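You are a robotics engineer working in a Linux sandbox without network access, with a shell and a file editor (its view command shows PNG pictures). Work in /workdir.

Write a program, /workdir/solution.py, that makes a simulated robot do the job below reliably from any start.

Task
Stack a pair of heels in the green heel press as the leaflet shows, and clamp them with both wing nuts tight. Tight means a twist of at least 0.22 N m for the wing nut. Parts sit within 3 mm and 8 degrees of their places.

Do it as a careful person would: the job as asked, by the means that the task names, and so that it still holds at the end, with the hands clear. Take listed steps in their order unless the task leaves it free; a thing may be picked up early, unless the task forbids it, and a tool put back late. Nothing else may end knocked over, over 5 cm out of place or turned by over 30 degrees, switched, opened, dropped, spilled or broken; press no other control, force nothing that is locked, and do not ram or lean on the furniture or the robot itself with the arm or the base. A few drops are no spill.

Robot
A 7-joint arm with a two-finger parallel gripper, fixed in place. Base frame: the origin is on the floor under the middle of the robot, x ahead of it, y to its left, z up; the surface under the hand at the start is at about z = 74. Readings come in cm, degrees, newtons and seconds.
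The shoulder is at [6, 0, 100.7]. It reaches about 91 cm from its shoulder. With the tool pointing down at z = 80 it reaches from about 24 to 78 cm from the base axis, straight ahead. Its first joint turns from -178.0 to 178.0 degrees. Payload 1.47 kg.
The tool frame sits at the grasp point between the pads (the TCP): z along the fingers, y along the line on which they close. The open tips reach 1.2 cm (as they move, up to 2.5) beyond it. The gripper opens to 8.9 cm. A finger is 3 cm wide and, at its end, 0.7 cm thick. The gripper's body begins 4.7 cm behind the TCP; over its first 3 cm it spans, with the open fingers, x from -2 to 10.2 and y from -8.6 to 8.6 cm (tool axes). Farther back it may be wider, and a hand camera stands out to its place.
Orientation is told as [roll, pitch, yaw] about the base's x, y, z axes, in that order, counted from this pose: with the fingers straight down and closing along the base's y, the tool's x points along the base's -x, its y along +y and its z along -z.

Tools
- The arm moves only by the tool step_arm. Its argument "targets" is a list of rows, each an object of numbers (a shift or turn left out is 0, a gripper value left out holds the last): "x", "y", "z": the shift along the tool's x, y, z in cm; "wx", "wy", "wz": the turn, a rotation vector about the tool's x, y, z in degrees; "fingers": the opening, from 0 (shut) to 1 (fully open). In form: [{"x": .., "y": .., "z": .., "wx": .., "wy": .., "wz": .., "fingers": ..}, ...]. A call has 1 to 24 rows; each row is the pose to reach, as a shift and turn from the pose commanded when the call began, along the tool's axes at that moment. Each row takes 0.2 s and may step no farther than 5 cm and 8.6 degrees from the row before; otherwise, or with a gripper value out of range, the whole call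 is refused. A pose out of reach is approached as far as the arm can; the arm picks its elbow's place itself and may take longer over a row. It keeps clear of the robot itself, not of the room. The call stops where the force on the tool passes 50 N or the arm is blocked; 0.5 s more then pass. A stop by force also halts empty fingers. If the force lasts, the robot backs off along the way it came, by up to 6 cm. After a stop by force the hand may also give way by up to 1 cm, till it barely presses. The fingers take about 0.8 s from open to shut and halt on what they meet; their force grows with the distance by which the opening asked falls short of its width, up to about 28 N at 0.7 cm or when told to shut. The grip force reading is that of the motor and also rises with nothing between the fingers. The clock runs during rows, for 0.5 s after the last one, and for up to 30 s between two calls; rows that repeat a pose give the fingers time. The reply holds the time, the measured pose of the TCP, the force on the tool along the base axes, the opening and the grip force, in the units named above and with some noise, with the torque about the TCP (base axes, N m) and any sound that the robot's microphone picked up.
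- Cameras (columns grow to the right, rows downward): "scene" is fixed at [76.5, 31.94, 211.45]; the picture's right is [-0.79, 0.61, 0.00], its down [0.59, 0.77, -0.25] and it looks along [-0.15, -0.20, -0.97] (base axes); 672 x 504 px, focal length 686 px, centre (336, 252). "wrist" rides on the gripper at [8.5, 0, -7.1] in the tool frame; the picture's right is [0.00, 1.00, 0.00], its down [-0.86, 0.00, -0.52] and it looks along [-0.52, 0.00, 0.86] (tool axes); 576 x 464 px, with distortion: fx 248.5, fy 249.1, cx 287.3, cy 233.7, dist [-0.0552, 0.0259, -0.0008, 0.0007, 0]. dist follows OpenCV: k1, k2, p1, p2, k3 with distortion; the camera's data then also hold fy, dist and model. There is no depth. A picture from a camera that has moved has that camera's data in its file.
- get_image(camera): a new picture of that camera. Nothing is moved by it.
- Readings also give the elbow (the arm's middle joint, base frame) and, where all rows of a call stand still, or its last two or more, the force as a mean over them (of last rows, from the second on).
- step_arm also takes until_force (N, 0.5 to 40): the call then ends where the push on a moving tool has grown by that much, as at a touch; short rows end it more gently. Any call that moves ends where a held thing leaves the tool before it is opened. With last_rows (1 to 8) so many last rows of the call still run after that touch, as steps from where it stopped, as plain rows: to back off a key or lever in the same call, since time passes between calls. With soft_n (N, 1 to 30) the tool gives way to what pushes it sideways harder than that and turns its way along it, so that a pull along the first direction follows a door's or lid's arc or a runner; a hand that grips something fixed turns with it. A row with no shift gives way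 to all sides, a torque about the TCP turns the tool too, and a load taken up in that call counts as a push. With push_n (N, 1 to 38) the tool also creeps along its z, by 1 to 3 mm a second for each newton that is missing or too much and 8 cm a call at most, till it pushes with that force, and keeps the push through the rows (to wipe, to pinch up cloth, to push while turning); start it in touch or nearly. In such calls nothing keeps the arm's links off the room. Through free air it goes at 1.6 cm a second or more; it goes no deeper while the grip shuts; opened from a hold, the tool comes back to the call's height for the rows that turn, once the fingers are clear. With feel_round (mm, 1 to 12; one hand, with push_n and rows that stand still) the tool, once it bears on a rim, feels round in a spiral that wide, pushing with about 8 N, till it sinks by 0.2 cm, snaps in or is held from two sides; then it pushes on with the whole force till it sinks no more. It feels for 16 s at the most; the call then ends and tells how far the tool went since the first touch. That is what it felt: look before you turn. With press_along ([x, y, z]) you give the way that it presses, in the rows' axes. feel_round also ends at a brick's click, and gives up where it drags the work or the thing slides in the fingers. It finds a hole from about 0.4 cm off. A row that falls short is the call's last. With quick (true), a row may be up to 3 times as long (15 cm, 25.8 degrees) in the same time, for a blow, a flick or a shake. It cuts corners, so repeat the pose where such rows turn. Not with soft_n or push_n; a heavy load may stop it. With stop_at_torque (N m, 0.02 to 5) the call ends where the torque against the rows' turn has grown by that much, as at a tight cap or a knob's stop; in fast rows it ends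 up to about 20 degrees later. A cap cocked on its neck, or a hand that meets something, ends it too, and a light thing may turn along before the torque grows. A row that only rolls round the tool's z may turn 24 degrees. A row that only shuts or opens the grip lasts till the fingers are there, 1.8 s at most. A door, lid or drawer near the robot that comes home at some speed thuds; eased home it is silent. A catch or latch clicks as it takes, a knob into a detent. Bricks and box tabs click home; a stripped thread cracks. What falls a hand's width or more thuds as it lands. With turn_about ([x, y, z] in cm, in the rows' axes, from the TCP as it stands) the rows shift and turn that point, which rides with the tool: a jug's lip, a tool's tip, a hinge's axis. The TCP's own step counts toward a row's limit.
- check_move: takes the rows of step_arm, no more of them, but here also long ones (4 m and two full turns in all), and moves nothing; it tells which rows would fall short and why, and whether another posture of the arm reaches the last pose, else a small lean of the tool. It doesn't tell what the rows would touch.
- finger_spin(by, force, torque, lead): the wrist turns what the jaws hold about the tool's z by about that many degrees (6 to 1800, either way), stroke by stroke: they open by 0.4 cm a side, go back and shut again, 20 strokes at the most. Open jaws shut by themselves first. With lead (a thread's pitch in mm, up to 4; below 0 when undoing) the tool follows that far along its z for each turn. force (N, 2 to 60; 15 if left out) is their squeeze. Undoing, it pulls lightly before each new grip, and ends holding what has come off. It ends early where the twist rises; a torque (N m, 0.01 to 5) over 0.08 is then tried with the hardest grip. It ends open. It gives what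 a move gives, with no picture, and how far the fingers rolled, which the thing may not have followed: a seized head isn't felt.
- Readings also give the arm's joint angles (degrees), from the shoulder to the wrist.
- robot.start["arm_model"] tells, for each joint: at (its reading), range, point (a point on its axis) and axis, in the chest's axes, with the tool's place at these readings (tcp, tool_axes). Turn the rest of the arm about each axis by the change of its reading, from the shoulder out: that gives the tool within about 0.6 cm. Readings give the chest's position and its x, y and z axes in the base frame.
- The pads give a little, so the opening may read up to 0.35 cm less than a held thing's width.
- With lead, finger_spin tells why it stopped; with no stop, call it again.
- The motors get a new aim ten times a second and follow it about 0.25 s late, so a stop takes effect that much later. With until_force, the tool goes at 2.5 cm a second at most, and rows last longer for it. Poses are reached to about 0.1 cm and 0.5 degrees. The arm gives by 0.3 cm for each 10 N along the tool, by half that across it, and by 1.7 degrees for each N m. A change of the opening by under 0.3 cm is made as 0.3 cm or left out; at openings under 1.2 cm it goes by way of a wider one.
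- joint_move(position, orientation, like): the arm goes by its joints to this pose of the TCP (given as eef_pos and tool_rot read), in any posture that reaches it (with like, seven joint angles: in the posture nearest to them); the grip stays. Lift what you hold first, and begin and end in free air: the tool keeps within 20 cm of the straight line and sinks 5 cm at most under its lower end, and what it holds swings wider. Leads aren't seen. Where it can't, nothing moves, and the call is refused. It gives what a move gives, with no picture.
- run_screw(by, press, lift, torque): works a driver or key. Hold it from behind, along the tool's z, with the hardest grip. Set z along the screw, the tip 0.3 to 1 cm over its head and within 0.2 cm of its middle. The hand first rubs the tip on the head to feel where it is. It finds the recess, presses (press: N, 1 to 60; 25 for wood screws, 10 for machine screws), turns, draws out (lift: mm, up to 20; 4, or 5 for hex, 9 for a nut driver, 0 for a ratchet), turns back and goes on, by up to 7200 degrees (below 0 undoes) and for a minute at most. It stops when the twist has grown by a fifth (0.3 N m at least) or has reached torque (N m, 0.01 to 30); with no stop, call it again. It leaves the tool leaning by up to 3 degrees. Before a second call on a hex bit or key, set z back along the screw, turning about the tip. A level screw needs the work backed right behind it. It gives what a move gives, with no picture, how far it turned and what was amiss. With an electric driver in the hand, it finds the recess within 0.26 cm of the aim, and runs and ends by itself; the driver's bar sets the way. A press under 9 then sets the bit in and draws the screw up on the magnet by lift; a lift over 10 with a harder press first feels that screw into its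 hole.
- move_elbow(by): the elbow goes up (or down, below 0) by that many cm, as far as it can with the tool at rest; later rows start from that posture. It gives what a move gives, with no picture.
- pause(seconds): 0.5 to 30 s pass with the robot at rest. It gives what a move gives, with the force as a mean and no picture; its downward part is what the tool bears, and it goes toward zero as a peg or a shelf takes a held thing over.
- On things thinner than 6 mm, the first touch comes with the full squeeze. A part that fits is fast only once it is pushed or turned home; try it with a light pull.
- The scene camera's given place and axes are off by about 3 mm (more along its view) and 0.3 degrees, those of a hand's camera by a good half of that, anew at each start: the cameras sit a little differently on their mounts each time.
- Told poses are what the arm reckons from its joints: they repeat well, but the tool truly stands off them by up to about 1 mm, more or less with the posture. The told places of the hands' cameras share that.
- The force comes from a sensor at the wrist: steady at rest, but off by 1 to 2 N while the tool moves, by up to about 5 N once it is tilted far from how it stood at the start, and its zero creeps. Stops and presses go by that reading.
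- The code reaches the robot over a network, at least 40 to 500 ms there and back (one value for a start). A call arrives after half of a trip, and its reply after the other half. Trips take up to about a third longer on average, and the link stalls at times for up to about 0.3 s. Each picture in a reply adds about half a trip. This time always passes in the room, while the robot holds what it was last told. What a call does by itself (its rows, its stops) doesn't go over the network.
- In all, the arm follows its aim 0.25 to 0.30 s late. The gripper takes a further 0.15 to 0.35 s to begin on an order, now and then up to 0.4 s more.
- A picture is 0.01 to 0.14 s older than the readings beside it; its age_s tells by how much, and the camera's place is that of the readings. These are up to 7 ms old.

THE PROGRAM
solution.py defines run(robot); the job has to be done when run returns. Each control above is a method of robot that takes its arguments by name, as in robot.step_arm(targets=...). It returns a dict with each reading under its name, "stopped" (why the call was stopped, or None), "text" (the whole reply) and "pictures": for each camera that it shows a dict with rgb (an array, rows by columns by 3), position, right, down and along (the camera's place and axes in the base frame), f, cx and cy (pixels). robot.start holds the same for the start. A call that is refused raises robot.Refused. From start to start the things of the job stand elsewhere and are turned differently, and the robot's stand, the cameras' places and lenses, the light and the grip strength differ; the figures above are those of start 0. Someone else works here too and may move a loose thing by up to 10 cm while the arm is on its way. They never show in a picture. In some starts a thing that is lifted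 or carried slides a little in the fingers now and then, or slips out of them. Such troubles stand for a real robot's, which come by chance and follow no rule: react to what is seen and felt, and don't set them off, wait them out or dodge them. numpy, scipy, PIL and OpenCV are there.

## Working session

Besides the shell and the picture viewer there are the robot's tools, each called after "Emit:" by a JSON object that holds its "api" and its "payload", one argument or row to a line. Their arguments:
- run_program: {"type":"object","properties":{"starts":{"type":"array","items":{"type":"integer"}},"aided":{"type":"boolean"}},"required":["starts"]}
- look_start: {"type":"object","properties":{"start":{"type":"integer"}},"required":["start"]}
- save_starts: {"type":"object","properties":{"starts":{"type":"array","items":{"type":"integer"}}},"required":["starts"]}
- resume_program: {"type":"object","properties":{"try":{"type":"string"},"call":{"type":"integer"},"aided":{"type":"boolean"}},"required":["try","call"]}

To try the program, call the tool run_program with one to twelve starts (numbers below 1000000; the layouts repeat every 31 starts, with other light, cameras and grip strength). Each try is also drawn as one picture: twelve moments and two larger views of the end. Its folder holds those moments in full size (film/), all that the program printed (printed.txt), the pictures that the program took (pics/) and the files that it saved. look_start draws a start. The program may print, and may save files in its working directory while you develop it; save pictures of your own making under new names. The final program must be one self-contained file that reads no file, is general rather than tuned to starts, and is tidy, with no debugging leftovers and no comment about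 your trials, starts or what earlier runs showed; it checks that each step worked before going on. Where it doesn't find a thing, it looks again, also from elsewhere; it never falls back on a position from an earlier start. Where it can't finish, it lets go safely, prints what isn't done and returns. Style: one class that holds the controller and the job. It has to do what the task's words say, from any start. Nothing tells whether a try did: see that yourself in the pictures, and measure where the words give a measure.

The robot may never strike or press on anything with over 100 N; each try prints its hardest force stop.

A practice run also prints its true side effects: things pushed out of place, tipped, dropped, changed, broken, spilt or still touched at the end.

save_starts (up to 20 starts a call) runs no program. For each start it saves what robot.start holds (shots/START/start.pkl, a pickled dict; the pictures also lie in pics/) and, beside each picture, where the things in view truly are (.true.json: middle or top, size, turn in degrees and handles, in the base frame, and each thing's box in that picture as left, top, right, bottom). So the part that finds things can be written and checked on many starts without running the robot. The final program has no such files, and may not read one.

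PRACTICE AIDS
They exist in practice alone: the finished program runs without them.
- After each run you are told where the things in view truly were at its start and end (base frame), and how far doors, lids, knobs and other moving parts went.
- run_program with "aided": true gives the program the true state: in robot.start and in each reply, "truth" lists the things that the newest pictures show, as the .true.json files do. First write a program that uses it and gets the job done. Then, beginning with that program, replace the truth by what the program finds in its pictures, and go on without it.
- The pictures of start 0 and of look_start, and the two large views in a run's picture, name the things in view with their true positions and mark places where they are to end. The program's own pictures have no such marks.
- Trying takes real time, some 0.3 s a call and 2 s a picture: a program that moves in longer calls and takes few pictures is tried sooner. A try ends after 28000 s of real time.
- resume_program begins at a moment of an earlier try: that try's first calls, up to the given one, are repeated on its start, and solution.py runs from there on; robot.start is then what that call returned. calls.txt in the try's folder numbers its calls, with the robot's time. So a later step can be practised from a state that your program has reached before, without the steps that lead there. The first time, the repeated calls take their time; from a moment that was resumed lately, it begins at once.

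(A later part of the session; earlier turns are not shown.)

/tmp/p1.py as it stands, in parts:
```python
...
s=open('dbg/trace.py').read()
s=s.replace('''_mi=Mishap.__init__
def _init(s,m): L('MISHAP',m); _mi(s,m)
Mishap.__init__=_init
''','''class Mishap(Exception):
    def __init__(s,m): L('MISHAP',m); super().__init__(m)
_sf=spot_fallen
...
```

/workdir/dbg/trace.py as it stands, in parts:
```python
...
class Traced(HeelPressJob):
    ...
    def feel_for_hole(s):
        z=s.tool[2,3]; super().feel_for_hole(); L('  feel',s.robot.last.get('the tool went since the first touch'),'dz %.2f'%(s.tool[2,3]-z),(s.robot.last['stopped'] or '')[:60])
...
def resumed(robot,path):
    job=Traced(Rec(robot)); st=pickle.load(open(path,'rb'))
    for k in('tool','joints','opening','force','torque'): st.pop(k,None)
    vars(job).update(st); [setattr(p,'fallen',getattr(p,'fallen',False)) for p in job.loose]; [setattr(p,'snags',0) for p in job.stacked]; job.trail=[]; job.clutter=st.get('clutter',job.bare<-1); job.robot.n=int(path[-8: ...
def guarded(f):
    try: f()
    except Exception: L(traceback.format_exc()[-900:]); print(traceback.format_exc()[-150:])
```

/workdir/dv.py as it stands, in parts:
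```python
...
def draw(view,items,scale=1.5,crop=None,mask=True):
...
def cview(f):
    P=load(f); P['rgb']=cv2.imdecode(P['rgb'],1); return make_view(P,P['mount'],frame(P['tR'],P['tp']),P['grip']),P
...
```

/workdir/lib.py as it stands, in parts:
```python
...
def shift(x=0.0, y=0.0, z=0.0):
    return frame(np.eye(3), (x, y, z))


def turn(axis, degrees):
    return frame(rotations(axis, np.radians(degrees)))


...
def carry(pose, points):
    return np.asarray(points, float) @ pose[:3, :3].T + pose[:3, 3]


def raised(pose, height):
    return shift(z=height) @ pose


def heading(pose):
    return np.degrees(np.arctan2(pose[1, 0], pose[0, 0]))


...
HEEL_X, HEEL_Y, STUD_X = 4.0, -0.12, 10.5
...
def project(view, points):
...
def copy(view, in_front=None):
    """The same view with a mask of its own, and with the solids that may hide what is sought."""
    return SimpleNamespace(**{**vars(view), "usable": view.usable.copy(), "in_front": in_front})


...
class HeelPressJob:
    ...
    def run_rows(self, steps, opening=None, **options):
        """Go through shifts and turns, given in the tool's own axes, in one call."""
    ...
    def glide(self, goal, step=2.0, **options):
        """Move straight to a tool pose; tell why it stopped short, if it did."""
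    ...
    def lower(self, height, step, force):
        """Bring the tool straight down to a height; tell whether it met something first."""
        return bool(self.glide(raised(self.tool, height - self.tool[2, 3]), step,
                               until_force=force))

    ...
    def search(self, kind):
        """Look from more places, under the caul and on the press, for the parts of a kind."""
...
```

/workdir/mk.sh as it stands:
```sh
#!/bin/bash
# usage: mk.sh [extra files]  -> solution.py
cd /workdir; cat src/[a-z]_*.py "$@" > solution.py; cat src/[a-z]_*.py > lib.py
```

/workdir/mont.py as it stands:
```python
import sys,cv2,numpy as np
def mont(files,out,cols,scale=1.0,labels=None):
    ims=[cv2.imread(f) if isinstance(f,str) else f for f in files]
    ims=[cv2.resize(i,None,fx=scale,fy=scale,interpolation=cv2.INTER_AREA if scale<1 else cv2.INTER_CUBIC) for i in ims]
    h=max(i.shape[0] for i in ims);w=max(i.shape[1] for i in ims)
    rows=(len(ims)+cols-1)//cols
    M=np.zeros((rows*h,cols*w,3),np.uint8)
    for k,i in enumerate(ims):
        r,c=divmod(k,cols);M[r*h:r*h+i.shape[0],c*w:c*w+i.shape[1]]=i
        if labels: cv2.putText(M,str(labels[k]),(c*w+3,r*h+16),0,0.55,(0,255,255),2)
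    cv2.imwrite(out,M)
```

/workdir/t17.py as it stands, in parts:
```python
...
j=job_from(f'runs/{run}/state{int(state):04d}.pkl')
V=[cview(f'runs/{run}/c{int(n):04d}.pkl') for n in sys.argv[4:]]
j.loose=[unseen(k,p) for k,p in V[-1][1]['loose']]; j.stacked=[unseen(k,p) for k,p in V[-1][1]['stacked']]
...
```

```bash
cd /workdir && grep -v "#.* \(join\|step\)" runs/041_start147/log.txt; cat dv.py | head -50; ls runs/041_start147
```

```text
top -10.5 True
      #323 picture
side -10.5 (np.float64(179.93838360932534), np.float64(164.93838360932534), np.float64(194.93838360932534)) True
      #326 picture
side -10.5 (np.float64(-0.06161639067465785), np.float64(14.938383609325342), np.float64(-15.061616390674658)) True
      #329 picture
side -10.5 (np.float64(269.93838360932534),) True
      #331 picture
top 10.5 True
      #333 picture
side 10.5 (np.float64(179.93838360932534), np.float64(164.93838360932534), np.float64(194.93838360932534)) True
      #337 picture
side 10.5 (np.float64(-0.06161639067465785), np.float64(14.938383609325342), np.float64(-15.061616390674658)) True
      #340 picture
side 10.5 (np.float64(89.93838360932534),) True
      #342 picture
END
import pickle,cv2,numpy as np,json,glob,time
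from mont import mont
import lib
from lib import *
np.set_printoptions(suppress=True,precision=2,linewidth=200)
def load(f): return pickle.load(open(f,'rb'))
def oldview(f):
    P=load(f); return make_view(P,None,frame(P['tR'],P['tp']),P['grip'])
def draw(view,items,scale=1.5,crop=None,mask=True):
    im=np.clip(255*(view.rgb/255)**.75,0,255).astype(np.uint8)[:,:,::-1].copy()
    if mask:
        e=cv2.morphologyEx(view.usable,cv2.MORPH_GRADIENT,np.ones((2,2))); im[e>0]=(255,0,255)
    x0=y0=0
    if crop is not None:
        c=project(view,np.array(crop[0],float)); r=crop[1]; x0,y0=int(c[0]-r),int(c[1]-r)
        im=cv2.warpAffine(im,np.float32([[1,0,-x0],[0,1,-y0]]),(2*r,2*r))
    im=cv2.resize(im,None,fx=scale,fy=scale,interpolation=cv2.INTER_CUBIC)
    for it in items:
        kind,pose=it[:2]
        e=visible_edges(view,kind,pose); px=(project(view,carry(pose,e[:,:3]))-(x0,y0)+.5)*scale-.5
        for p in px: cv2.circle(im,tuple(np.round(p*16).astype(int).tolist()),10,(0,255,0),-1,cv2.LINE_AA,4)
        if len(it)>2: cv2.putText(im,it[2],tuple(px.mean(0).astype(int).tolist()),0,.45,(0,255,255),1)
    return im
def start_views(n):
    d=load(f'shots/{n}/start.pkl'); tool=frame(Rotation.from_euler('xyz',d['tool_rot'],degrees=True).as_matrix(),d['eef_pos'])@TOOL_DOWN
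    return make_view(d['pictures']['scene']),make_view(d['pictures']['wrist'],None,tool,d['grip_width'])
def truth(n):
    out={}
    for c in('wrist','scene'):
        j=json.load(open(f'shots/{n}/pics/000_{c}.true.json'))
        for t in [v for v in j.values() if isinstance(v,list)][0]: out[(t['name'],tuple(t['centre']))]=t
    return list(out.values())
def views(n,run=9):
    return {t:oldview(f'runs/{run:03d}_start{n}/{t}.pkl') for t in 'p0 p1 p2 p3 p4 s0 s1 s2 s3'.split()}
def calib(n,V):
    P=load(f'runs/009_start{n}/P.pkl')
    sc=[]
    for Q in(P,P@turn(Z,180)):
        Q=fit([V['p0']],PRESS,Q,(1,1,.1,0,0,3),reaches=(9,7,5,3.5,2.5,2)); sc.append((support(V['p0'],PRESS,Q)[0],Q))
    Q=max(sc,key=lambda a:a[0])[1]
    vs=[V[f'p{i}'] for i in range(5)]
    Q=fit(vs,PRESS,Q,(.5,.5,.3,0,0,1),reaches=(6,4,3,2.5,2,2),mount_spread=(.2,.2,.3,.25,.25,.25))
    m=inverse(vs[0].told)@vs[0].eye
    for v in V.values(): v.eye=v.told@m
    return Q,m,[s for s,_ in sc]
def truth_run(n,run=9):
    out={}
    for f in sorted(glob.glob(f'runs/{run:03d}_start{n}/*.pkl')):
        P=load(f)
        if isinstance(P,dict):
c0323.pkl
c0326.pkl
c0329.pkl
c0331.pkl
c0333.pkl
c0337.pkl
c0340.pkl
c0342.pkl
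calls.txt
film
film.png
log.txt
pics
printed.txt
solution.py
```

```bash
cd /workdir && cat > t27.py <<'EOF'
import sys
from dv import *
run=sys.argv[1]; ims=[]
for n in sys.argv[2:]:
    v,P=cview(f'runs/{run}/c{int(n):04d}.pkl')
    cs=[carry(P['press'],(x,0,7.2)) for x in(-STUD_X,STUD_X)]
    c=min(cs,key=lambda c:np.linalg.norm(project(v,c)-v.centre))
    ims.append(draw(v,[],5,(c,40),False)); cv2.putText(ims[-1],n,(5,20),0,.6,(0,255,255),2)
while len(ims)%4: ims.append(ims[0]*0)
cv2.imwrite('v/a.png',np.vstack([np.hstack(ims[i:i+4]) for i in range(0,len(ims),4)]))
EOF
python3 t27.py 041_start147 323 326 329 331 333 337 340 342
```

```text
(no output)
```

View /workdir/v/a.png

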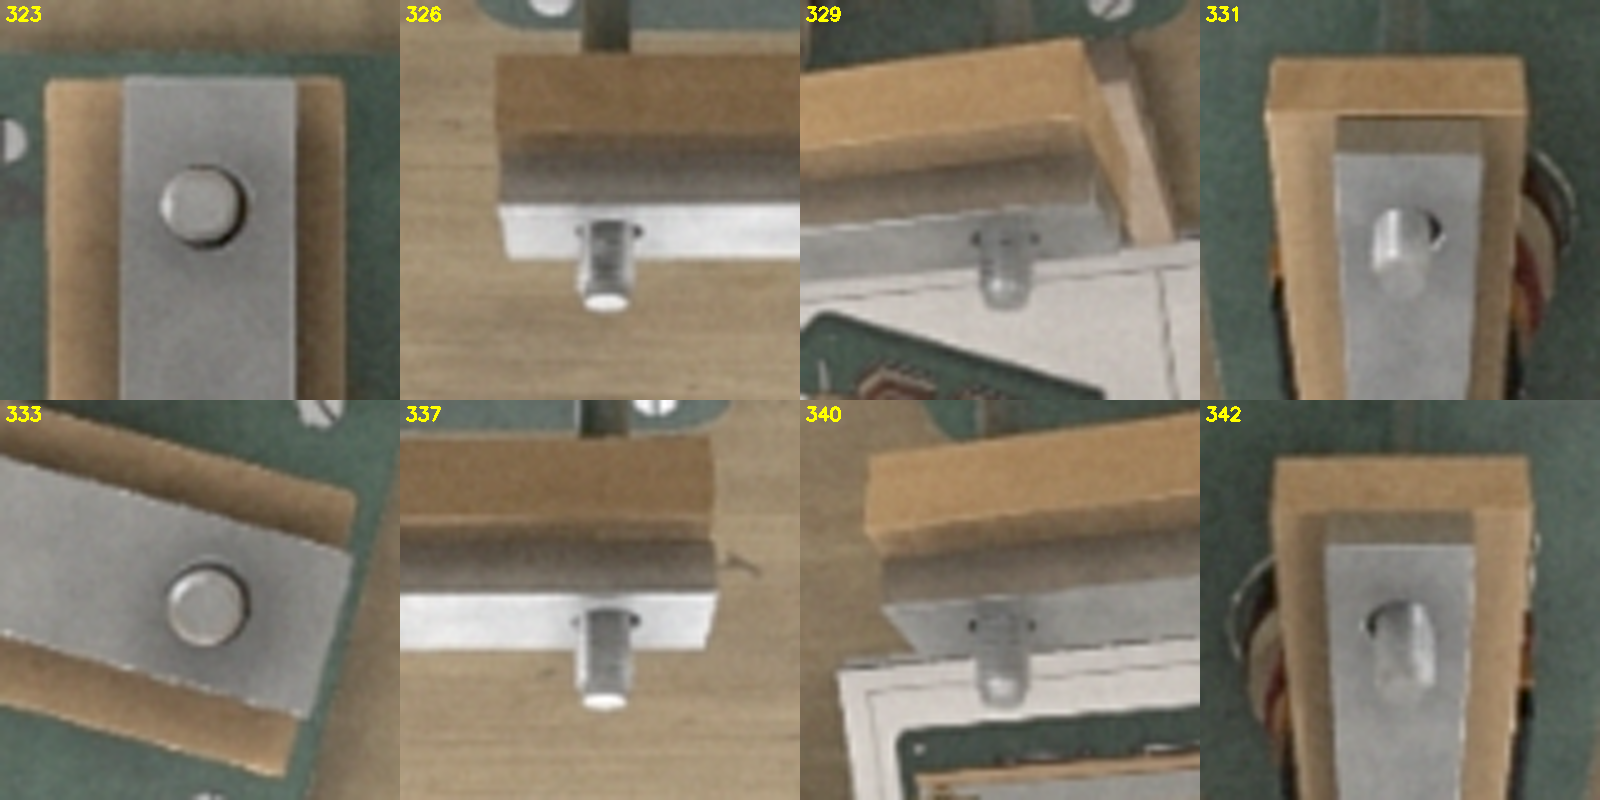

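```bash
cd /workdir && cat > t28.py <<'EOF'
import glob,re,numpy as np
for run in sorted(glob.glob('runs/03[456]_*')+glob.glob('runs/027_*')):
    L=open(run+'/log.txt').read().split('\n')
    idx=[i for i,l in enumerate(L) if 'FETCH wing nut' in l]
    if not idx: continue
    out=[]
    for i in range(idx[0],len(L)):
        if L[i].startswith('  feel'):
            g=[l for l in L[i-8:i] if 'grip wing' in l]
            nxt=L[i+1:i+4]
            def f(l):
                m=re.search(r't\d+ (\[.*?\]) (\[.*?\]) F(\[.*?\]) T(\[.*?\])',l)
                return m and (m.group(1),m.group(3),m.group(4))
            a=f(L[i-1]); b=f(nxt[1])
            out.append('   %s | up %s | %s -> %s'%(L[i][7:36],re.search(r'up (\[.*?\])',g[-1]).group(1) if g else '',a and a[0],b and ' '.join(b)))
    st=[l for l in L if l.startswith('  stroke')]
    print(run[5:],[s.split('->')[1][:6] for s in st[-2:]]); print('\n'.join(out))
EOF
python3 t28.py | cut -c1-190 | head -100
```

```text
027_start64 ['-0.002', '0.002 ']
   [-0.01, 0.08, -0.03] dz -0.01 | up [-0.    0.03 -1.  ] | [35.33, -30.41, 85.19] -> [35.37, -30.32, 85.01] [-3.5, 2.0, 6.7] [0.02, 0.12, 0.01]
   [0.04, 0.02, -0.08] dz -0.39  | up [-0.02  0.05 -1.  ] | [50.22, -45.29, 85.16] -> [50.11, -45.25, 85.01] [-11.6, -0.4, 5.2] [-0.01, 0.53, 0.03]
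027_start65 ['-0.068', '0.109 ']
   [-0.06, 0.0, -0.1] dz -0.10 s | up [-0.02 -0.03 -1.  ] | [62.22, -1.37, 85.04] -> [62.35, -1.6, 84.75] [-0.9, 1.6, 4.7] [-0.04, 0.17, 0.01]
   [-0.15, 0.04, -0.43] dz -0.43 | up [-0.02 -0.01 -1.  ] | [41.59, -1.54, 85.1] -> [41.5, -1.29, 84.88] [0.0, 0.6, 5.6] [-0.02, 0.07, 0.03]
027_start66 ['0.003 ', '0.003 ']
   [-0.04, 0.0, -0.01] dz -0.31  | up [-0.02 -0.01 -1.  ] | [51.36, 3.46, 85.17] -> [51.39, 3.48, 84.99] [0.0, 2.1, 5.3] [-0.17, 0.19, 0.03]
   [-0.02, 0.0, -0.02] dz -0.02  | up [-0.03 -0.02 -1.  ] | [72.41, 3.47, 85.21] -> [72.4, 3.5, 85.03] [0.1, 1.4, 6.2] [-0.09, 0.23, 0.02]
027_start79 ['0.002 ', '0.003 ']
   [-0.11, 0.07, -0.44] dz -0.42 | up [-0.03 -0.01 -1.  ] | [61.63, -28.65, 85.15] -> [61.59, -28.31, 84.99] [1.9, -0.4, 4.5] [-0.21, 0.06, 0.04]
   [-0.02, 0.0, -0.33] dz -0.33  | up [-0.03 -0.   -1.  ] | [61.6, -7.57, 85.18] -> [61.54, -7.31, 84.97] [0.2, 0.4, 5.0] [-0.25, 0.18, 0.0]
027_start84 ['0.001 ', '0.003 ']
   [-0.03, 0.01, -0.33] dz -0.35 | up [-0.02 -0.01 -1.  ] | [41.55, 8.52, 85.14] -> [41.5, 8.59, 84.98] [-3.7, -2.2, 5.4] [-0.07, 0.05, 0.03]
   [-0.04, 0.0, -0.02] dz -0.01  | up [-0.02 -0.01 -1.  ] | [62.36, 8.55, 85.15] -> [62.45, 8.47, 84.97] [-3.2, 0.0, 5.3] [0.01, 0.06, 0.02]
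027_start88 ['0.106 ', '-0.067']
   [-0.28, -0.05, -0.41] dz -0.4 | up [-0.02 -0.   -1.  ] | [46.48, 3.48, 85.26] -> [46.46, 3.52, 85.07] [-0.7, -1.8, 6.4] [-0.14, 0.15, 0.04]
   [-0.24, 0.01, -0.38] dz -0.37 | up [-0.03 -0.   -1.  ] | [67.41, 3.59, 85.2] -> [67.49, 3.55, 84.95] [0.3, -0.5, 4.9] [-0.1, 0.16, 0.05]
027_start92 ['0.004 ', '0.003 ']
   [-0.06, 0.02, -0.45] dz -0.47 | up [-0.03 -0.   -1.  ] | [41.61, 8.52, 85.16] -> [41.41, 8.88, 84.86] [0.5, -0.3, 3.9] [0.06, 0.08, 0.03]
   [-0.21, -0.06, -0.71] dz -0.7 | up [-0.03 -0.04 -1.  ] | [62.47, 8.64, 84.91] -> [62.4, 8.92, 84.61] [1.3, -1.3, 4.7] [-0.03, 0.18, 0.02]
034_start106 []
   [0.0, -0.02, -0.06] dz -0.06  | up [-0.01  0.02 -1.  ] | [61.51, 12.49, 85.01] -> [61.38, 12.6, 84.77] [-2.4, -0.6, 6.6] [-0.07, -0.07, -0.01]
034_start107 ['0.002 ', '0.002 ']
   [-0.07, 0.01, -0.32] dz -0.35 | up [-0.03  0.   -1.  ] | [62.47, -1.47, 85.17] -> [62.44, -1.43, 84.98] [-1.5, 0.8, 5.7] [0.01, 0.17, 0.02]
   [-0.02, -0.01, -0.01] dz -0.3 | up [-0.02  0.   -1.  ] | [41.49, -1.5, 85.14] -> [41.44, -1.42, 84.98] [-1.6, 2.6, 5.5] [0.11, 0.18, 0.0]
034_start111 []

034_start112 ['0.002 ', '0.002 ']
   [-0.2, 0.1, -0.42] dz -0.45 s | up [-0.03 -0.01 -1.  ] | [61.41, -8.44, 85.2] -> [61.47, -8.51, 85.02] [1.8, -0.9, 6.3] [-0.06, 0.08, -0.01]
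   [-0.04, -0.01, 0.0] dz -0.36  | up [-0.05  0.01 -1.  ] | [61.73, 12.36, 85.78] -> [61.38, 12.89, 85.55] [4.4, 1.1, 4.2] [-0.02, 0.08, 0.05]
034_start113 []
   [-0.02, 0.02, -0.33] dz -0.35 | up [-0.02  0.02 -1.  ] | [62.57, -6.57, 85.18] -> [62.53, -6.43, 85.05] [-3.3, 1.9, 6.4] [0.07, 0.07, 0.05]
   [-0.09, -0.05, -0.32] dz -0.3 | up [-0.02  0.01 -1.  ] | [41.44, -6.55, 85.17] -> [41.5, -6.47, 84.95] [-0.3, 1.4, 4.2] [0.08, 0.01, 0.05]
035_start125 ['0.004 ', '0.003 ']
   [-0.04, 0.0, -0.02] dz -0.32  | up [-0.02 -0.01 -1.  ] | [61.39, -7.37, 85.12] -> [61.49, -7.26, 84.86] [1.6, -1.5, 4.4] [-0.07, 0.17, 0.05]
   [-0.09, 0.14, -0.43] dz -0.42 | up [-0.02 -0.01 -1.  ] | [61.62, -28.5, 85.19] -> [61.71, -28.14, 84.93] [1.3, -1.3, 3.9] [-0.05, 0.13, 0.04]
035_start129 ['0.005 ', '-0.001']
   [-0.27, 0.08, -0.44] dz -0.44 | up [-0.09  0.02 -1.  ] | [41.23, 8.61, 85.18] -> [41.33, 8.64, 84.93] [1.9, -0.4, 6.8] [-0.27, 0.02, 0.01]
   [-0.15, 0.08, -0.39] dz -0.39 | up [-0.03 -0.02 -1.  ] | [62.36, 8.64, 85.25] -> [62.47, 8.52, 85.05] [-0.1, 0.3, 5.2] [-0.28, -0.16, 0.02]
035_start130 ['0.001 ', '0.013 ']
   [-0.22, 0.01, -0.35] dz -0.35 | up [-0.03  0.02 -1.  ] | [46.39, -6.43, 85.16] -> [46.48, -6.37, 84.98] [-0.2, -2.8, 4.2] [-0.06, 0.01, 0.04]
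   [-0.22, 0.07, -0.4] dz -0.43  | up [-0.04  0.03 -1.  ] | [67.47, -6.48, 85.07] -> [67.5, -6.2, 84.84] [2.1, -2.3, 4.6] [-0.05, 0.08, 0.06]
035_start131 ['0.003 ', '0.002 ']
   [-0.05, 0.0, -0.04] dz -0.04  | up [-0.    0.01 -1.  ] | [46.41, 8.48, 85.01] -> [46.39, 8.5, 84.87] [-6.3, -2.3, 6.6] [-0.15, 0.2, 0.04]
   [-0.11, -0.07, -0.35] dz -0.3 | up [-0.03  0.   -1.  ] | [67.43, 8.56, 85.0] -> [67.39, 8.56, 84.84] [-4.7, -2.8, 5.8] [-0.08, 0.19, 0.03]
035_start133 ['0.002 ', '0.002 ']
   [-0.03, -0.01, -0.02] dz -0.0 | up [-0.01 -0.   -1.  ] | [41.49, -1.55, 85.12] -> [41.48, -1.57, 85.0] [-2.0, 3.6, 3.4] [0.01, 0.02, 0.03]
   [-0.04, 0.01, -0.01] dz -0.01 | up [-0.03  0.01 -1.  ] | [62.62, -1.73, 85.22] -> [62.48, -1.33, 85.04] [-2.1, 1.2, 5.2] [-0.03, 0.06, 0.01]
035_start134 ['0.002 ', '0.003 ']
   [-0.02, 0.12, -0.37] dz -0.39 | up [-0.01  0.01 -1.  ] | [41.4, -6.4, 85.1] -> [41.46, -6.65, 84.97] [-0.9, 1.1, 7.2] [-0.07, -0.12, 0.04]
   [-0.15, 0.07, -0.4] dz -0.42  | up [-0.03 -0.   -1.  ] | [62.57, -6.47, 85.15] -> [62.51, -6.33, 84.99] [1.0, -0.3, 4.4] [-0.05, 0.02, 0.02]
035_start136 ['0.004 ', '0.001 ']
   [-0.07, 0.04, -0.35] dz -0.36 | up [-0.02 -0.   -1.  ] | [61.49, -7.45, 85.16] -> [61.46, -7.32, 84.98] [-1.5, -1.5, 5.6] [-0.11, 0.12, 0.02]
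   [-0.04, 0.01, -0.02] dz -0.03 | up [-0.02 -0.02 -1.  ] | [61.45, -28.35, 85.13] -> [61.48, -28.39, 84.89] [0.9, -1.2, 4.7] [-0.08, 0.16, 0.04]
035_start139 ['0.001 ', '0.002 ']
   [-0.45, 0.2, -0.45] dz -0.45  | up [-0.06  0.03 -1.  ] | [41.29, -1.39, 85.05] -> [41.31, -1.38, 91.3] [0.9, -0.8, -0.3] [0.1, 0.14, 0.0]
   [-0.07, 0.04, -0.32] dz -0.34 | up [-0.02  0.   -1.  ] | [41.44, -1.44, 85.11] -> [41.47, -1.52, 84.98] [1.3, -1.7, 3.1] [0.04, 0.04, 0.01]
   [-0.04, 0.0, -0.01] dz -0.25  | up [-0.02  0.   -1.  ] | [62.57, -1.55, 85.2] -> [62.47, -1.33, 85.04] [1.0, -0.2, 4.5] [0.0, 0.07, 0.02]
036_start140 ['-0.001', '0.013 ']
   [-0.03, 0.0, -0.01] dz -0.30  | up [-0.02 -0.   -1.  ] | [46.33, 3.52, 85.06] -> [46.39, 3.5, 84.9] [0.9, -2.6, 4.5] [0.07, 0.04, 0.04]
   [-0.04, 0.0, -0.02] dz -0.02  | up [-0.03  0.   -1.  ] | [67.36, 3.5, 85.43] -> [67.35, 3.54, 85.19] [0.2, -1.5, 5.6] [0.07, -0.09, 0.03]
036_start145 ['0.003 ', '0.004 ']
   [-0.03, 0.09, -0.31] dz -0.34 | up [-0.02  0.01 -1.  ] | [28.25, -37.37, 85.13] -> [28.23, -37.39, 84.99] [-3.2, 1.9, 6.6] [-0.03, 0.19, 0.03]
   [-0.03, 0.3, -0.03] dz -0.27  | up [-0.02  0.02 -1.  ] | [43.07, -52.0, 84.96] -> [42.92, -52.26, 84.85] [-0.7, -2.5, 7.0] [0.1, 0.34, 0.03]
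036_start147 ['0.104 ', '-0.067']
   [0.02, 0.03, -0.34] dz -0.36  | up [-0.02 -0.01 -1.  ] | [3.46, -36.64, 85.08] -> [3.61, -36.58, 84.87] [0.1, 2.1, 5.7] [0.17, 0.01, -0.04]
   [-0.01, 0.01, -0.29] dz -0.33 | up [-0.03  0.01 -1.  ] | [3.43, -57.6, 85.08] -> [3.55, -57.55, 84.95] [0.7, 2.2, 5.6] [0.19, 0.05, 0.02]
036_start148 ['0.005 ', '-0.002']
   [0.21, -0.1, -0.37] dz -0.36  | up [-0.01  0.04 -1.  ] | [61.62, -7.56, 84.59] -> [61.49, -7.47, 84.26] [-4.9, 1.8, 3.7] [-0.07, 0.04, 0.05]
   [-0.08, 0.13, -0.49] dz -0.54 | up [-0.04 -0.01 -1.  ] | [61.53, -28.42, 84.79] -> [61.57, -28.28, 84.55] [-0.2, -2.6, 4.8] [-0.07, 0.18, 0.05]
036_start149 ['0.003 ', '0.003 ']
   [-0.05, 0.0, -0.03] dz -0.27  | up [-0.02 -0.02 -1.  ] | [61.46, -17.37, 85.21] -> [61.47, -17.47, 85.01] [-1.7, 1.3, 4.8] [0.03, 0.2, 0.01]
   [-0.09, 0.11, -0.35] dz -0.37 | up [-0.01 -0.   -1.  ] | [61.5, -38.38, 85.11] -> [61.45, -38.5, 84.96] [-1.6, 2.1, 5.6] [-0.03, 0.12, 0.01]
036_start151 ['0.002 ', '0.001 ']
   [-0.04, -0.01, -0.01] dz -0.0 | up [-0.01 -0.04 -1.  ] | [62.49, 8.61, 85.22] -> [62.49, 8.67, 85.03] [-0.6, -2.6, 5.9] [0.1, 0.21, 0.03]
   [-0.03, -0.03, -0.02] dz -0.0 | up [-0.02 -0.03 -1.  ] | [41.41, 8.57, 85.12] -> [41.45, 8.57, 84.91] [0.3, -1.0, 5.9] [-0.02, 0.27, 0.02]
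036_start152 ['0.001 ', '0.003 ']
   [-0.22, 0.17, -0.38] dz -0.41 | up [-0.02  0.01 -1.  ] | [41.44, -6.49, 85.11] -> [41.54, -6.15, 84.9] [0.0, -5.5, 5.1] [-0.09, 0.15, 0.04]
   [-0.35, 0.17, -0.42] dz -0.44 | up [-0.04  0.02 -1.  ] | [62.27, -6.43, 85.07] -> [62.41, -6.29, 84.82] [1.4, -4.1, 6.4] [0.15, 0.21, 0.04]
036_start153 ['0.003 ', '0.003 ']
   [-0.04, 0.0, -0.33] dz -0.36  | up [-0.02  0.   -1.  ] | [61.66, 22.51, 85.15] -> [61.44, 22.71, 85.02] [-3.4, -0.4, 6.1] [0.06, 0.18, 0.07]
   [-0.21, 0.08, -0.41] dz -0.43 | up [-0.03  0.02 -1.  ] | [61.43, 1.56, 85.14] -> [61.45, 1.5, 85.01] [-0.5, -2.1, 4.9] [0.16, 0.06, 0.09]
```

```bash
cd /workdir && sed -n 489,520p runs/036_start147/log.txt | cut -c1-250; sed -n 568,592p runs/036_start147/log.txt | cut -c1-220; grep -n "stroke" runs/027_start65/log.txt | sed -n 6,30p; grep -n "on_stud" -A8 src/e_grasps.py | head -30
```

```text
FETCH wing nut at call 406 cpu 87
      #407 join   t760 [19.24, -48.51, 83.4] [0.0, 0.1, 59.4] F[0.2, -0.2, -0.4] T[0.04, 0.02, 0.0] w5.96  q [-69  16  -6 120   2  44  44] dq 2
      #408 picture
      #409 join   t764 [19.73, -47.76, 83.89] [0.2, -0.1, 149.1] F[0.0, -0.2, -0.2] T[0.04, 0.0, 0.0] w5.96  q [-77  15   4 121  -2  44 -42] dq 1
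      #410 picture
  grasp wing nut (19.71 -47.81 74.00 y149.4 t0.0) tool y-31 lean 0 span 1.6 open 3.1 cost -10 final True err [-0.09 -0.21 -0.05] yaw 149/149.0 tilt 0/0
      #411 step (3, {'y': 0.04, 'z': 3.53, 'wx': 0.2, 'wy': 0.1, 'wz': -0.33, 'fingers': 0.35})  t767 [19.72, -47.81, 80.32] [-0.1, 0.2, 149.6] F[-0.1, 0.0, -0.4] T[0.01, -0.02, 0.0] w3.08 
      #412 step (1, {'fingers': 0.35})  t768 [19.72, -47.82, 80.34] [-0.1, 0.2, 149.6] F[0.0, -0.3, -0.3] T[0.06, 0.0, 0.0] w3.08 
      #413 step (9, {'x': -0.03, 'z': 3.18, 'wx': -0.1, 'wy': -0.2, 'wz': 0.17}) {'until_force': 4} t770 [19.68, -47.82, 77.14] [-0.1, 0.2, 149.6] F[-0.1, -0.4, -0.3] T[0.06, -0.01, 0.01] w3.08 
      #414 step (11, {'z': 1.11}) {'until_force': 4} t773 [19.71, -47.85, 76.5] [-0.1, 0.2, 149.6] F[0.2, 0.2, 0.4] T[0.02, 0.06, 0.0] w3.04 stopped in row 10: the force on the tool changed by as much as was ask
      #415 step (2, {'x': -0.02, 'y': -0.03, 'z': -0.33, 'wx': -0.1, 'wy': -0.2, 'wz': 0.17})  t774 [19.68, -47.73, 76.8] [0.2, -0.2, 149.1] F[0.2, -0.1, -0.5] T[0.03, 0.03, 0.01] w3.08 
      #416 step (1, {'fingers': 0.0})  t775 [19.68, -47.74, 76.81] [0.2, -0.2, 149.1] F[0.2, -0.3, -0.4] T[0.04, 0.03, 0.0] w1.68 
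      #417 step (5, {'z': -4.5})  t777 [19.68, -47.79, 81.37] [-0.1, -0.4, 149.1] F[0.3, -0.1, -0.9] T[0.02, 0.06, 0.0] w1.68 
      #418 picture
    grip wing nut [0.09 0.08 2.78] up [-0.02  0.01 -1.  ] x [-1.    0.    0.02] shift 0.17 final True agree 0.88 err [-0.02 -0.2   0.03] yaw 149/149.0 tilt 1/0
      #419 join   t781 [3.36, -57.63, 90.13] [-0.1, 0.0, -117.7] F[0.1, -0.1, -0.8] T[0.02, 0.03, 0.01] w1.68  q [ -92   24   -1   96    0   60 -155] dq 1
      #420 step (3, {'x': -0.05, 'y': -0.07, 'z': 3.83, 'wx': -0.91, 'wy': -1.33})  t782 [3.23, -57.72, 86.34] [1.0, -1.3, -117.7] F[0.2, -0.2, -0.8] T[0.02, 0.03, 0.0] w1.68 
      #421 picture
    grip wing nut [ 0.09 -0.01  2.7 ] up [-0.03  0.01 -1.  ] x [-1.    0.01  0.03] shift 0.15 final True agree 0.80 err [-0.04 -0.11  0.08] yaw -117/-117.0 tilt 1/1
      #422 step (2, {'x': 0.12, 'y': 0.1, 'z': 0.52, 'wx': 0.62, 'wy': -0.38, 'wz': 0.26})  t784 [3.47, -57.66, 85.82] [0.6, -1.7, -117.7] F[0.3, -0.4, -0.5] T[0.06, 0.04, 0.01] w1.68 
      #423 step (17, {'x': 0.04, 'z': 1.2}) {'until_force': 3} t786 [3.43, -57.66, 85.41] [0.6, -1.6, -117.7] F[0.2, 0.5, 0.0] T[0.02, 0.06, 0.0] w1.68 stopped in row 9: the force on the tool changed by as much as was aske
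      #424 step (3, {}) {'push_n': 6, 'feel_round': 3, 'press_along': [0.027921638723568995, -0.010467701325118211, 0.999555305783506]} t791 [3.43, -57.6, 85.08] [-0.2, -1.2, -118.0] F[0.1, 0.2, 0.1] T[0.05, 0.02, 0.01] w1.68 stopped in row 3: it san
  feel [-0.01, 0.01, -0.29] dz -0.33 stopped in row 3: it sank and bears again, or is held from t
      #425 step (16, {'wz': 127.28}) {'push_n': 6, 'turn_about': [0.08900060386599762, -0.009413756316352107, 2.704283817780052]} t795 [3.43, -57.45, 85.01] [1.2, 0.6, 114.8] F[-0.2, 3.6, 4.9] T[0.11, 0.02, 0.04] w1.68 
      #426 step (16, {'wz': 127.28}) {'push_n': 6, 'turn_about': [0.08900060386599762, -0.009413756316352107, 2.704283817780052]} t799 [3.55, -57.55, 84.95] [-1.1, 0.7, -12.6] F[0.7, 2.2, 5.6] T[0.19, 0.05, 0.02] w1.68 
      #427 step (14, {'z': -1.0}) {'until_force': 10} t802 [3.55, -57.55, 84.95] [-1.1, 0.7, -12.6] F[0.3, -0.4, -1.1] T[0.08, 0.05, -0.04] w1.68 stopped in row 12: the force on the tool changed by as much as was ask
      #428 step (1, {'fingers': 0.65})  t804 [3.55, -57.55, 84.95] [-1.1, 0.7, -12.6] F[0.2, -0.1, -0.3] T[0.02, 0.03, 0.0] w5.76 
      #429 step (6, {'x': 0.09, 'y': -0.13, 'z': -7.0})  t806 [3.55, -57.57, 91.97] [-1.1, 0.7, -12.6] F[0.1, -0.1, -0.6] T[0.02, 0.02, 0.0] w5.76 
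      #430 step (2, {'z': -0.5})  t807 [3.56, -57.51, 92.45] [-1.1, 0.7, -12.6] F[0.2, -0.3, -0.7] T[0.05, 0.02, 0.0] w5.76 
      #431 step (1, {'fingers': 0.65})  t808 [3.56, -57.52, 92.44] [-1.1, 0.7, -12.6] F[0.3, -0.2, -0.7] T[0.04, 0.04, 0.0] w5.76 
      #432 join   t812 [3.4, -57.68, 90.14] [0.0, 0.1, 177.4] F[0.3, -0.2, -0.4] T[0.04, 0.05, -0.01] w5.76  q [-91  24  -2  96   1  60 -90] dq 1
      #433 step (12, {'z': 5.21, 'wy': -0.1, 'wz': 0.15}) {'until_force': 5} t816 [3.35, -57.61, 84.9] [0.0, 0.1, 177.3] F[0.3, -0.2, -0.2] T[0.03, 0.04, 0.01] w5.76 
      #473 step (9, {'wz': -189.65})  t913 [3.35, -57.62, 84.56] [-0.3, 0.0, 167.2] F[0.7, -0.1, -0.3] T[0.02, 0.09, 0.0] w5.76 
      #474 step (2, {'x': 0.05, 'y': 0.04, 'z': -0.07, 'wx': -0.3, 'wz': 0.22})  t915 [3.33, -57.71, 84.61] [0.1, 0.3, 166.8] F[0.2, -0.1, -0.1] T[0.02, 0.03, 0.01] w5.76 
      #475 step (1, {'fingers': 0.0})  t917 [3.35, -57.55, 84.54] [-0.1, 0.3, 166.8] F[0.4, 3.2, 0.3] T[0.06, 0.02, 0.02] w1.60 
      #476 step (16, {'wz': 189.44}) {'stop_at_torque': 0.09} t920 [3.48, -57.55, 84.54] [0.0, -0.4, 42.0] F[0.3, 1.2, -0.2] T[0.05, 0.06, -0.1] w1.60 stopped in row 12: the torque grew by the amount asked; the commanded
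      #477 step (23, {'wz': 16.0}) {'stop_at_torque': np.float64(0.53)} t925 [3.51, -57.54, 84.54] [-0.1, -0.4, 26.8] F[0.3, 0.2, -0.3] T[-0.02, 0.03, 0.2] w1.63 
      #478 step (23, {'wz': 16.0}) {'stop_at_torque': np.float64(0.22999999999999998)} t930 [3.5, -57.57, 84.54] [0.1, -0.2, 10.6] F[-0.1, -0.5, -0.3] T[-0.01, 0.01, 0.13] w1.68 
      #479 step (23, {'wz': 16.0}) {'stop_at_torque': np.float64(0.3)} t936 [3.54, -57.59, 84.52] [0.1, -0.1, -5.7] F[1.0, -2.9, -0.3] T[-0.08, 0.04, -0.01] w1.63 
      #480 step (2, {'wz': 16.75}) {'stop_at_torque': 0.09} t937 [3.44, -57.58, 84.55] [-0.1, -0.1, -12.7] F[0.1, -0.8, -0.3] T[0.0, 0.04, -0.16] w1.63 stopped in row 2: the torque grew by the amount asked; the commanded
      #481 step (23, {'wz': 16.0}) {'stop_at_torque': np.float64(0.59)} t944 [3.44, -57.57, 84.54] [-0.2, -0.2, -25.5] F[0.1, 0.0, -0.1] T[0.0, 0.06, 0.11] w1.60 stopped in row 22: the torque grew by the amount asked; th
      #482 step (12, {'wz': -80.0})  t947 [3.45, -57.55, 84.53] [-0.2, 0.2, 54.2] F[-0.2, -0.4, -0.4] T[-0.02, 0.04, -0.04] w1.60 
      #483 step (1, {'fingers': 0.65})  t950 [3.45, -57.55, 84.53] [-0.2, 0.2, 54.2] F[0.4, -0.3, -0.4] T[0.04, 0.08, 0.01] w5.76 
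  stroke x3 T0.42 gap 0.179->0.136 False
      #484 step (1, {'wz': 10.0})  t950 [3.41, -57.55, 84.55] [-0.3, 0.2, 44.3] F[0.3, -0.1, -0.1] T[0.02, 0.06, 0.02] w5.76 
      #485 step (2, {'x': 0.1, 'y': -0.07, 'z': -0.08, 'wx': -0.3, 'wy': -0.2, 'wz': 0.15})  t952 [3.45, -57.65, 84.63] [0.2, -0.1, 44.4] F[0.2, 0.1, -0.3] T[0.0, 0.03, 0.01] w5.76 
      #486 step (1, {'fingers': 0.0})  t953 [3.41, -57.61, 84.62] [0.3, -0.1, 44.4] F[0.0, 2.9, 0.7] T[0.02, 0.07, 0.02] w1.68 
      #487 step (6, {'wz': 66.97}) {'stop_at_torque': 0.09} t955 [3.42, -57.6, 84.61] [0.3, -0.3, 33.8] F[0.2, 0.2, -0.3] T[0.04, 0.07, 0.11] w1.60 stopped in row 3: the torque grew by the amount asked; the commanded p
      #488 step (23, {'wz': 16.0}) {'stop_at_torque': np.float64(0.38)} t960 [3.41, -57.56, 84.62] [0.1, -0.3, 18.0] F[0.5, 0.8, 0.3] T[0.01, 0.03, 0.15] w1.68 
      #489 step (23, {'wz': 16.0}) {'stop_at_torque': np.float64(0.33999999999999997)} t965 [3.37, -57.57, 84.61] [0.2, -0.2, 1.8] F[0.4, -0.1, -0.2] T[0.0, 0.05, 0.05] w1.68 
      #490 step (3, {'wz': 24.42}) {'stop_at_torque': 0.09} t967 [3.38, -57.59, 84.6] [0.4, -0.2, -12.8] F[0.4, -0.3, -0.2] T[0.06, 0.09, -0.21] w1.63 stopped in row 3: the torque grew by the amount asked; the commanded 
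      #491 step (23, {'wz': 16.0}) {'stop_at_torque': np.float64(0.7)} t973 [3.41, -57.58, 84.61] [0.4, -0.2, -27.4] F[-0.2, 0.7, 0.4] T[0.05, 0.04, 0.6] w1.63 
      #492 step (1, {'fingers': 0.65})  t974 [3.39, -57.56, 84.61] [0.5, -0.2, -28.6] F[0.5, -0.1, -0.2] T[0.01, 0.09, 0.01] w5.76 
  stroke x3 T0.42 gap 0.136->0.114 False
      #493 step (9, {'wz': -191.18})  t977 [3.34, -57.55, 84.66] [-0.5, 0.0, 162.6] F[0.4, -0.1, -0.3] T[0.02, 0.06, 0.01] w5.76 
      #494 step (2, {'x': 0.08, 'y': 0.1, 'z': 0.03, 'wx': -0.5})  t978 [3.41, -57.73, 84.58] [-0.1, 0.2, 162.6] F[0.5, -0.1, -0.2] T[0.01, 0.09, 0.0] w5.76 
      #495 step (1, {'fingers': 0.0})  t980 [3.45, -57.6, 84.55] [-0.3, 0.1, 162.6] F[0.9, 2.9, 0.4] T[0.07, 0.03, -0.01] w1.63 
609:  stroke x42 T0.42 gap 0.366->0.304 False
615:  stroke x42 T0.42 gap 0.304->0.241 False
621:  stroke x42 T0.42 gap 0.241->0.179 False
627:  stroke x42 T0.42 gap 0.179->0.116 False
633:  stroke x42 T0.42 gap 0.116->0.054 False
642:  stroke x63 T0.42 gap 0.681->0.615 False
648:  stroke x63 T0.42 gap 0.615->0.553 False
654:  stroke x63 T0.42 gap 0.553->0.491 False
660:  stroke x63 T0.42 gap 0.491->0.429 False
666:  stroke x63 T0.42 gap 0.429->0.366 False
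672:  stroke x63 T0.42 gap 0.366->0.304 False
678:  stroke x63 T0.42 gap 0.304->0.241 False
684:  stroke x63 T0.42 gap 0.241->0.179 False
692:  stroke x63 T0.42 gap 0.179->0.120 True
699:  stroke x63 T0.20 gap 0.120->0.116 True
710:  stroke x42 T0.20 gap 0.054->0.033 False
718:  stroke x42 T0.20 gap 0.033->0.012 False
729:  stroke x63 T0.20 gap 0.116->0.114 True
736:  stroke x63 T0.20 gap 0.114->0.111 True
748:  stroke x42 T0.20 gap 0.012->-0.008 False
760:  stroke x42 T0.20 gap -0.008->-0.030 False
770:  stroke x63 T0.20 gap 0.111->0.111 True
777:  stroke x63 T0.20 gap 0.111->0.110 True
789:  stroke x42 T0.20 gap -0.030->-0.033 True
802:  stroke x42 T0.42 gap -0.033->-0.058 False
194:def on_stud(stud, roll, height=0.0):
195-    """The tool pose that holds a nut on a stud by its hub, the wrist rolled clockwise by `roll`."""
196-    tips = BAR_TOP - STUD_TOP + 0.45 + height
197-    return shift(*carry(stud, (0, 0, tips + tip_reach(2 * HUB_RADIUS)))) @ hand(bearing(stud) - roll)
198-
199-
200-def entry_height(kind, seat, press):
201-    """How far above its seat a part meets the tips of its pins or studs."""
202-    return press[2, 3] + (PIN_TOP if kind in LAYERS else STUD_TOP) - seat[2, 3]
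```

```bash
cd /workdir && awk '/FETCH wooden caul/{n++} n' runs/036_start147/log.txt | awk '/FETCH pressure bar/{exit} {print}' | tail -22 | cut -c1-230; ls runs/036_start147/state*; grep -n "SEARCH_OFFSETS\|^HOVER\|TIGHT\b.*=\|SEATED.*=" src/*.py | head
```

```text
  grasp wooden caul (37.53 -35.05 74.04 y105.4 t0.2) tool y-75 lean 0 span 3.6 open 5.1 cost -10 final True err [-0.07 -0.15  0.04] yaw 105/105.0 tilt 0/0
      #267 step (3, {'x': -0.02, 'y': -0.1, 'z': 3.48, 'wx': 0.03, 'wy': 0.04, 'wz': -0.11, 'fingers': 0.57})  t512 [38.15, -36.93, 80.33] [0.2, -0.1, 105.4] F[-0.1, 0.0, -0.3] T[0.0, 0.0, 0.0] w5.12 
      #268 step (1, {'fingers': 0.57})  t513 [38.14, -36.93, 80.32] [0.2, -0.1, 105.4] F[-0.2, -0.1, -0.2] T[0.01, -0.02, 0.0] w5.12 
      #269 step (10, {'x': 0.03, 'y': 0.07, 'z': 3.25, 'wx': 0.03, 'wy': 0.04}) {'until_force': 4} t516 [38.14, -37.03, 77.05] [0.2, -0.1, 105.4] F[-0.1, -0.2, -0.1] T[0.04, -0.01, -0.01] w5.12 
      #270 step (12, {'z': 1.25}) {'until_force': 4} t519 [38.1, -36.98, 76.28] [0.2, -0.1, 105.4] F[-0.5, 0.2, 0.7] T[0.0, -0.02, 0.0] w5.12 stopped in row 10: the force on the tool changed by as much as was ask
      #271 step (2, {'y': 0.03, 'z': -0.46, 'wx': 0.03, 'wy': 0.04})  t520 [38.11, -37.0, 76.73] [0.2, -0.1, 105.4] F[-0.3, 0.0, -0.3] T[0.01, -0.03, -0.01] w5.12 
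      #272 step (1, {'fingers': 0.0})  t522 [38.12, -37.01, 76.73] [0.2, -0.1, 105.4] F[-0.7, 0.6, 1.6] T[0.01, 0.01, 0.01] w3.60 
      #273 step (4, {'z': -4.5})  t524 [38.06, -36.96, 81.25] [0.1, 0.1, 105.4] F[0.0, 0.1, -0.9] T[-0.02, -0.01, -0.01] w3.60 
      #274 picture
    grip wooden caul [-2.06  0.03  2.75] up [ 0. -0. -1.] x [-1. -0. -0.] shift 0.08 final True agree 0.82 err [-0.02 -0.18  0.  ] yaw 105/105.0 tilt 0/0
      #275 join   t526 [3.29, -49.19, 91.58] [-0.3, 0.1, 90.3] F[0.0, 0.0, -0.8] T[0.0, 0.01, 0.0] w3.60  q [-95   7   2 117   0  56  -3] dq 1
      #276 join   t527 [3.43, -49.24, 87.48] [-0.3, 0.2, 89.7] F[-0.1, -0.1, -0.6] T[0.0, -0.02, 0.0] w3.60  q [-94  11   2 120   0  49  -3] dq 1
      #277 step (2, {'z': 1.22, 'wx': -0.17, 'wy': -0.1, 'wz': -0.27})  t529 [3.47, -49.21, 86.26] [0.2, 0.1, 90.2] F[-0.2, 0.1, -1.0] T[-0.03, -0.02, -0.01] w3.60 
      #278 picture
    grip wooden caul [-2.01  0.05  2.76] up [-0.   -0.01 -1.  ] x [-1.  0.  0.] shift 0.08 final True agree 0.81 err [-0.09 -0.2  -0.  ] yaw 90/90.0 tilt 1/0
      #279 step (2, {'x': -0.03, 'y': 0.04, 'z': 0.44, 'wx': 0.51, 'wy': -0.18, 'wz': 0.28})  t530 [3.34, -49.17, 85.74] [-0.5, 0.0, 89.7] F[-0.2, -0.1, -0.5] T[0.01, -0.01, 0.0] w3.60 
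      #280 step (14, {'y': -0.08, 'z': 0.97, 'wx': -0.19, 'wy': -0.08, 'wz': -0.22}) {'until_force': 3} t534 [3.45, -49.22, 84.88] [-0.4, -0.5, 90.3] F[0.0, 0.0, -0.8] T[0.0, 0.01, 0.0] w3.60 
      #281 step (8, {'z': 2.11}) {'until_force': 14} t536 [3.47, -49.18, 82.75] [-0.4, -0.5, 90.3] F[-0.2, 0.1, -0.8] T[-0.03, -0.02, 0.0] w3.60 
      #282 step (11, {'z': 0.98}) {'until_force': 9} t539 [3.47, -49.24, 82.36] [-0.2, -0.3, 90.2] F[-0.1, 0.2, 0.9] T[-0.02, 0.02, -0.01] w3.60 stopped in row 10: the force on the tool changed by as much as was ask
      #283 step (1, {'fingers': 0.55})  t540 [3.47, -49.24, 82.36] [-0.2, -0.3, 90.2] F[-0.2, 0.0, -0.1] T[0.01, -0.01, -0.01] w4.92 
      #284 step (6, {'x': -0.04, 'y': -0.02, 'z': -7.0})  t542 [3.52, -49.18, 89.32] [-0.2, -0.3, 90.2] F[0.0, -0.1, -0.4] T[0.03, 0.01, -0.01] w4.92 
      #285 picture
runs/036_start147/state0038.pkl
runs/036_start147/state0061.pkl
runs/036_start147/state0085.pkl
runs/036_start147/state0109.pkl
runs/036_start147/state0131.pkl
runs/036_start147/state0155.pkl
runs/036_start147/state0177.pkl
runs/036_start147/state0198.pkl
runs/036_start147/state0221.pkl
runs/036_start147/state0243.pkl
runs/036_start147/state0264.pkl
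runs/036_start147/state0285.pkl
runs/036_start147/state0320.pkl
runs/036_start147/state0341.pkl
runs/036_start147/state0364.pkl
runs/036_start147/state0380.pkl
runs/036_start147/state0406.pkl
src/e_grasps.py:3:HOVER = 7.0
src/e_grasps.py:6:FREE_RUNNING, SNUG, TIGHT = 0.09, 0.2, 0.42
src/e_grasps.py:7:LEAD_IN, SEATED, ROUND_THE_WINGS, WING_PLAY = 0.33, 0.035, 5.8, 10
src/e_grasps.py:8:SEARCH_OFFSETS = np.r_[[[0, 0]], circle((0, 0), 0.16, 6), circle((0, 0), 0.3, 9)]
src/f_job.py:699:        for offset in SEARCH_OFFSETS[:3 if kind in LAYERS else None]:
```

```bash
cd /workdir && cat > dbg/e22.py <<'EOF'


def run(robot):
    job=resumed(robot,'/workdir/runs/036_start147/state0264.pkl')
    def go():
        home=job.tool.copy(); R=turn(Z,heading(job.press))[:3,:3]
        def meas(tag):
            job.run_rows(np.zeros((8,6)),push_n=8); d=job.robot.last
            L('M',tag,'pos',R.T@(job.tool[:3,3]-home[:3,3]),'rot',R.T@Rotation.from_matrix(job.tool[:3,:3]@home[:3,:3].T).as_rotvec(degrees=True),'F',R.T@job.force,'T',R.T@job.torque)
        meas('asis')
        job.feel_for_hole(); meas('felt')
        for a in range(0,360,45):
            job.glide(raised(home,.6)); 
            job.glide(shift(*R@np.r_[.25*np.cos(np.radians(a)),.25*np.sin(np.radians(a)),.6])@home)
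            job.lower(home[2,3]-.6,.1,6); meas('dir %d'%a)
            job.feel_for_hole(); meas('  felt')
    guarded(go); L('END')
EOF
./mk.sh dbg/trace.py dbg/e22.py
```

```text
(no output)
```

Emit:
{"api": "resume_program", "payload": {
  "try": "036_start147",
  "call": 282
}}

```text
start 147: the program ran to its end; ended at 725 s after 51 calls; force stops 0; side effects: hp lift4b is still touched; hp caul is still touched; picture: runs/042_start147/film.png
truly, at the start (base frame, cm): dark lift middle [11.6, -73.4, 74.4], turned -148.0 degrees; dark lift middle [-7.4, -26.1, 74.4], turned -56.0 degrees; pale lift middle [12.3, -34.4, 74.4], turned 81.0 degrees; pale lift middle [13.1, -45.3, 74.4], turned 3.0 degrees; oxblood lift middle [25.1, -24.6, 74.4], turned -91.0 degrees; oxblood lift middle [-5.4, -64.8, 74.4], turned -29.0 degrees; tan lift middle [28.8, -49.5, 74.4], turned 131.0 degrees; tan lift middle [29.6, -41.2, 74.4], turned -25.0 degrees; rubber top piece middle [15.7, -58.8, 74.4], turned -28.0 degrees; rubber top piece middle [1.4, -26.4, 74.4], turned 128.0 degrees; wooden caul middle [7.4, -29.0, 75.4], turned 127.0 degrees; pressure bar middle [-11.8, -50.3, 75.6], turned 88.0 degrees; wing nut middle [2.0, -76.6, 74.8], turned 95.0 degrees; wing nut middle [-16.2, -20.4, 74.8], turned 61.0 degrees; leaflet middle [-24.6, -47.0, 87.3], turned 90.0 degrees; bar rest middle [-8.5, -50.4, 74.6], turned 88.0 degrees
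truly, at the end (base frame, cm): dark lift middle [3.0, -43.0, 76.0], turned 90.0 degrees; dark lift middle [3.0, -51.0, 76.0], turned 89.0 degrees; pale lift middle [3.1, -43.0, 76.8], turned 90.0 degrees; pale lift middle [3.2, -51.1, 76.8], turned 91.0 degrees; oxblood lift middle [3.3, -42.9, 77.6], turned 90.0 degrees; oxblood lift middle [3.3, -51.1, 77.6], turned 90.0 degrees; tan lift middle [3.4, -43.0, 78.4], turned 90.0 degrees; tan lift middle [3.4, -51.0, 78.4], turned 90.0 degrees; rubber top piece middle [3.5, -43.0, 79.2], turned 90.0 degrees; rubber top piece middle [3.5, -51.1, 79.2], turned 90.0 degrees; wooden caul middle [3.5, -47.0, 80.2], turned 90.0 degrees; pressure bar middle [-11.8, -50.3, 75.6], turned 88.0 degrees; wing nut middle [2.0, -76.6, 74.8], turned 95.0 degrees; bar rest middle [-8.5, -50.4, 74.6], turned 88.0 degrees; leaflet middle [-24.6, -47.0, 87.3], turned 90.0 degrees; right toe half middle [15.8, -85.9, 76.2], turned 90.0 degrees
```

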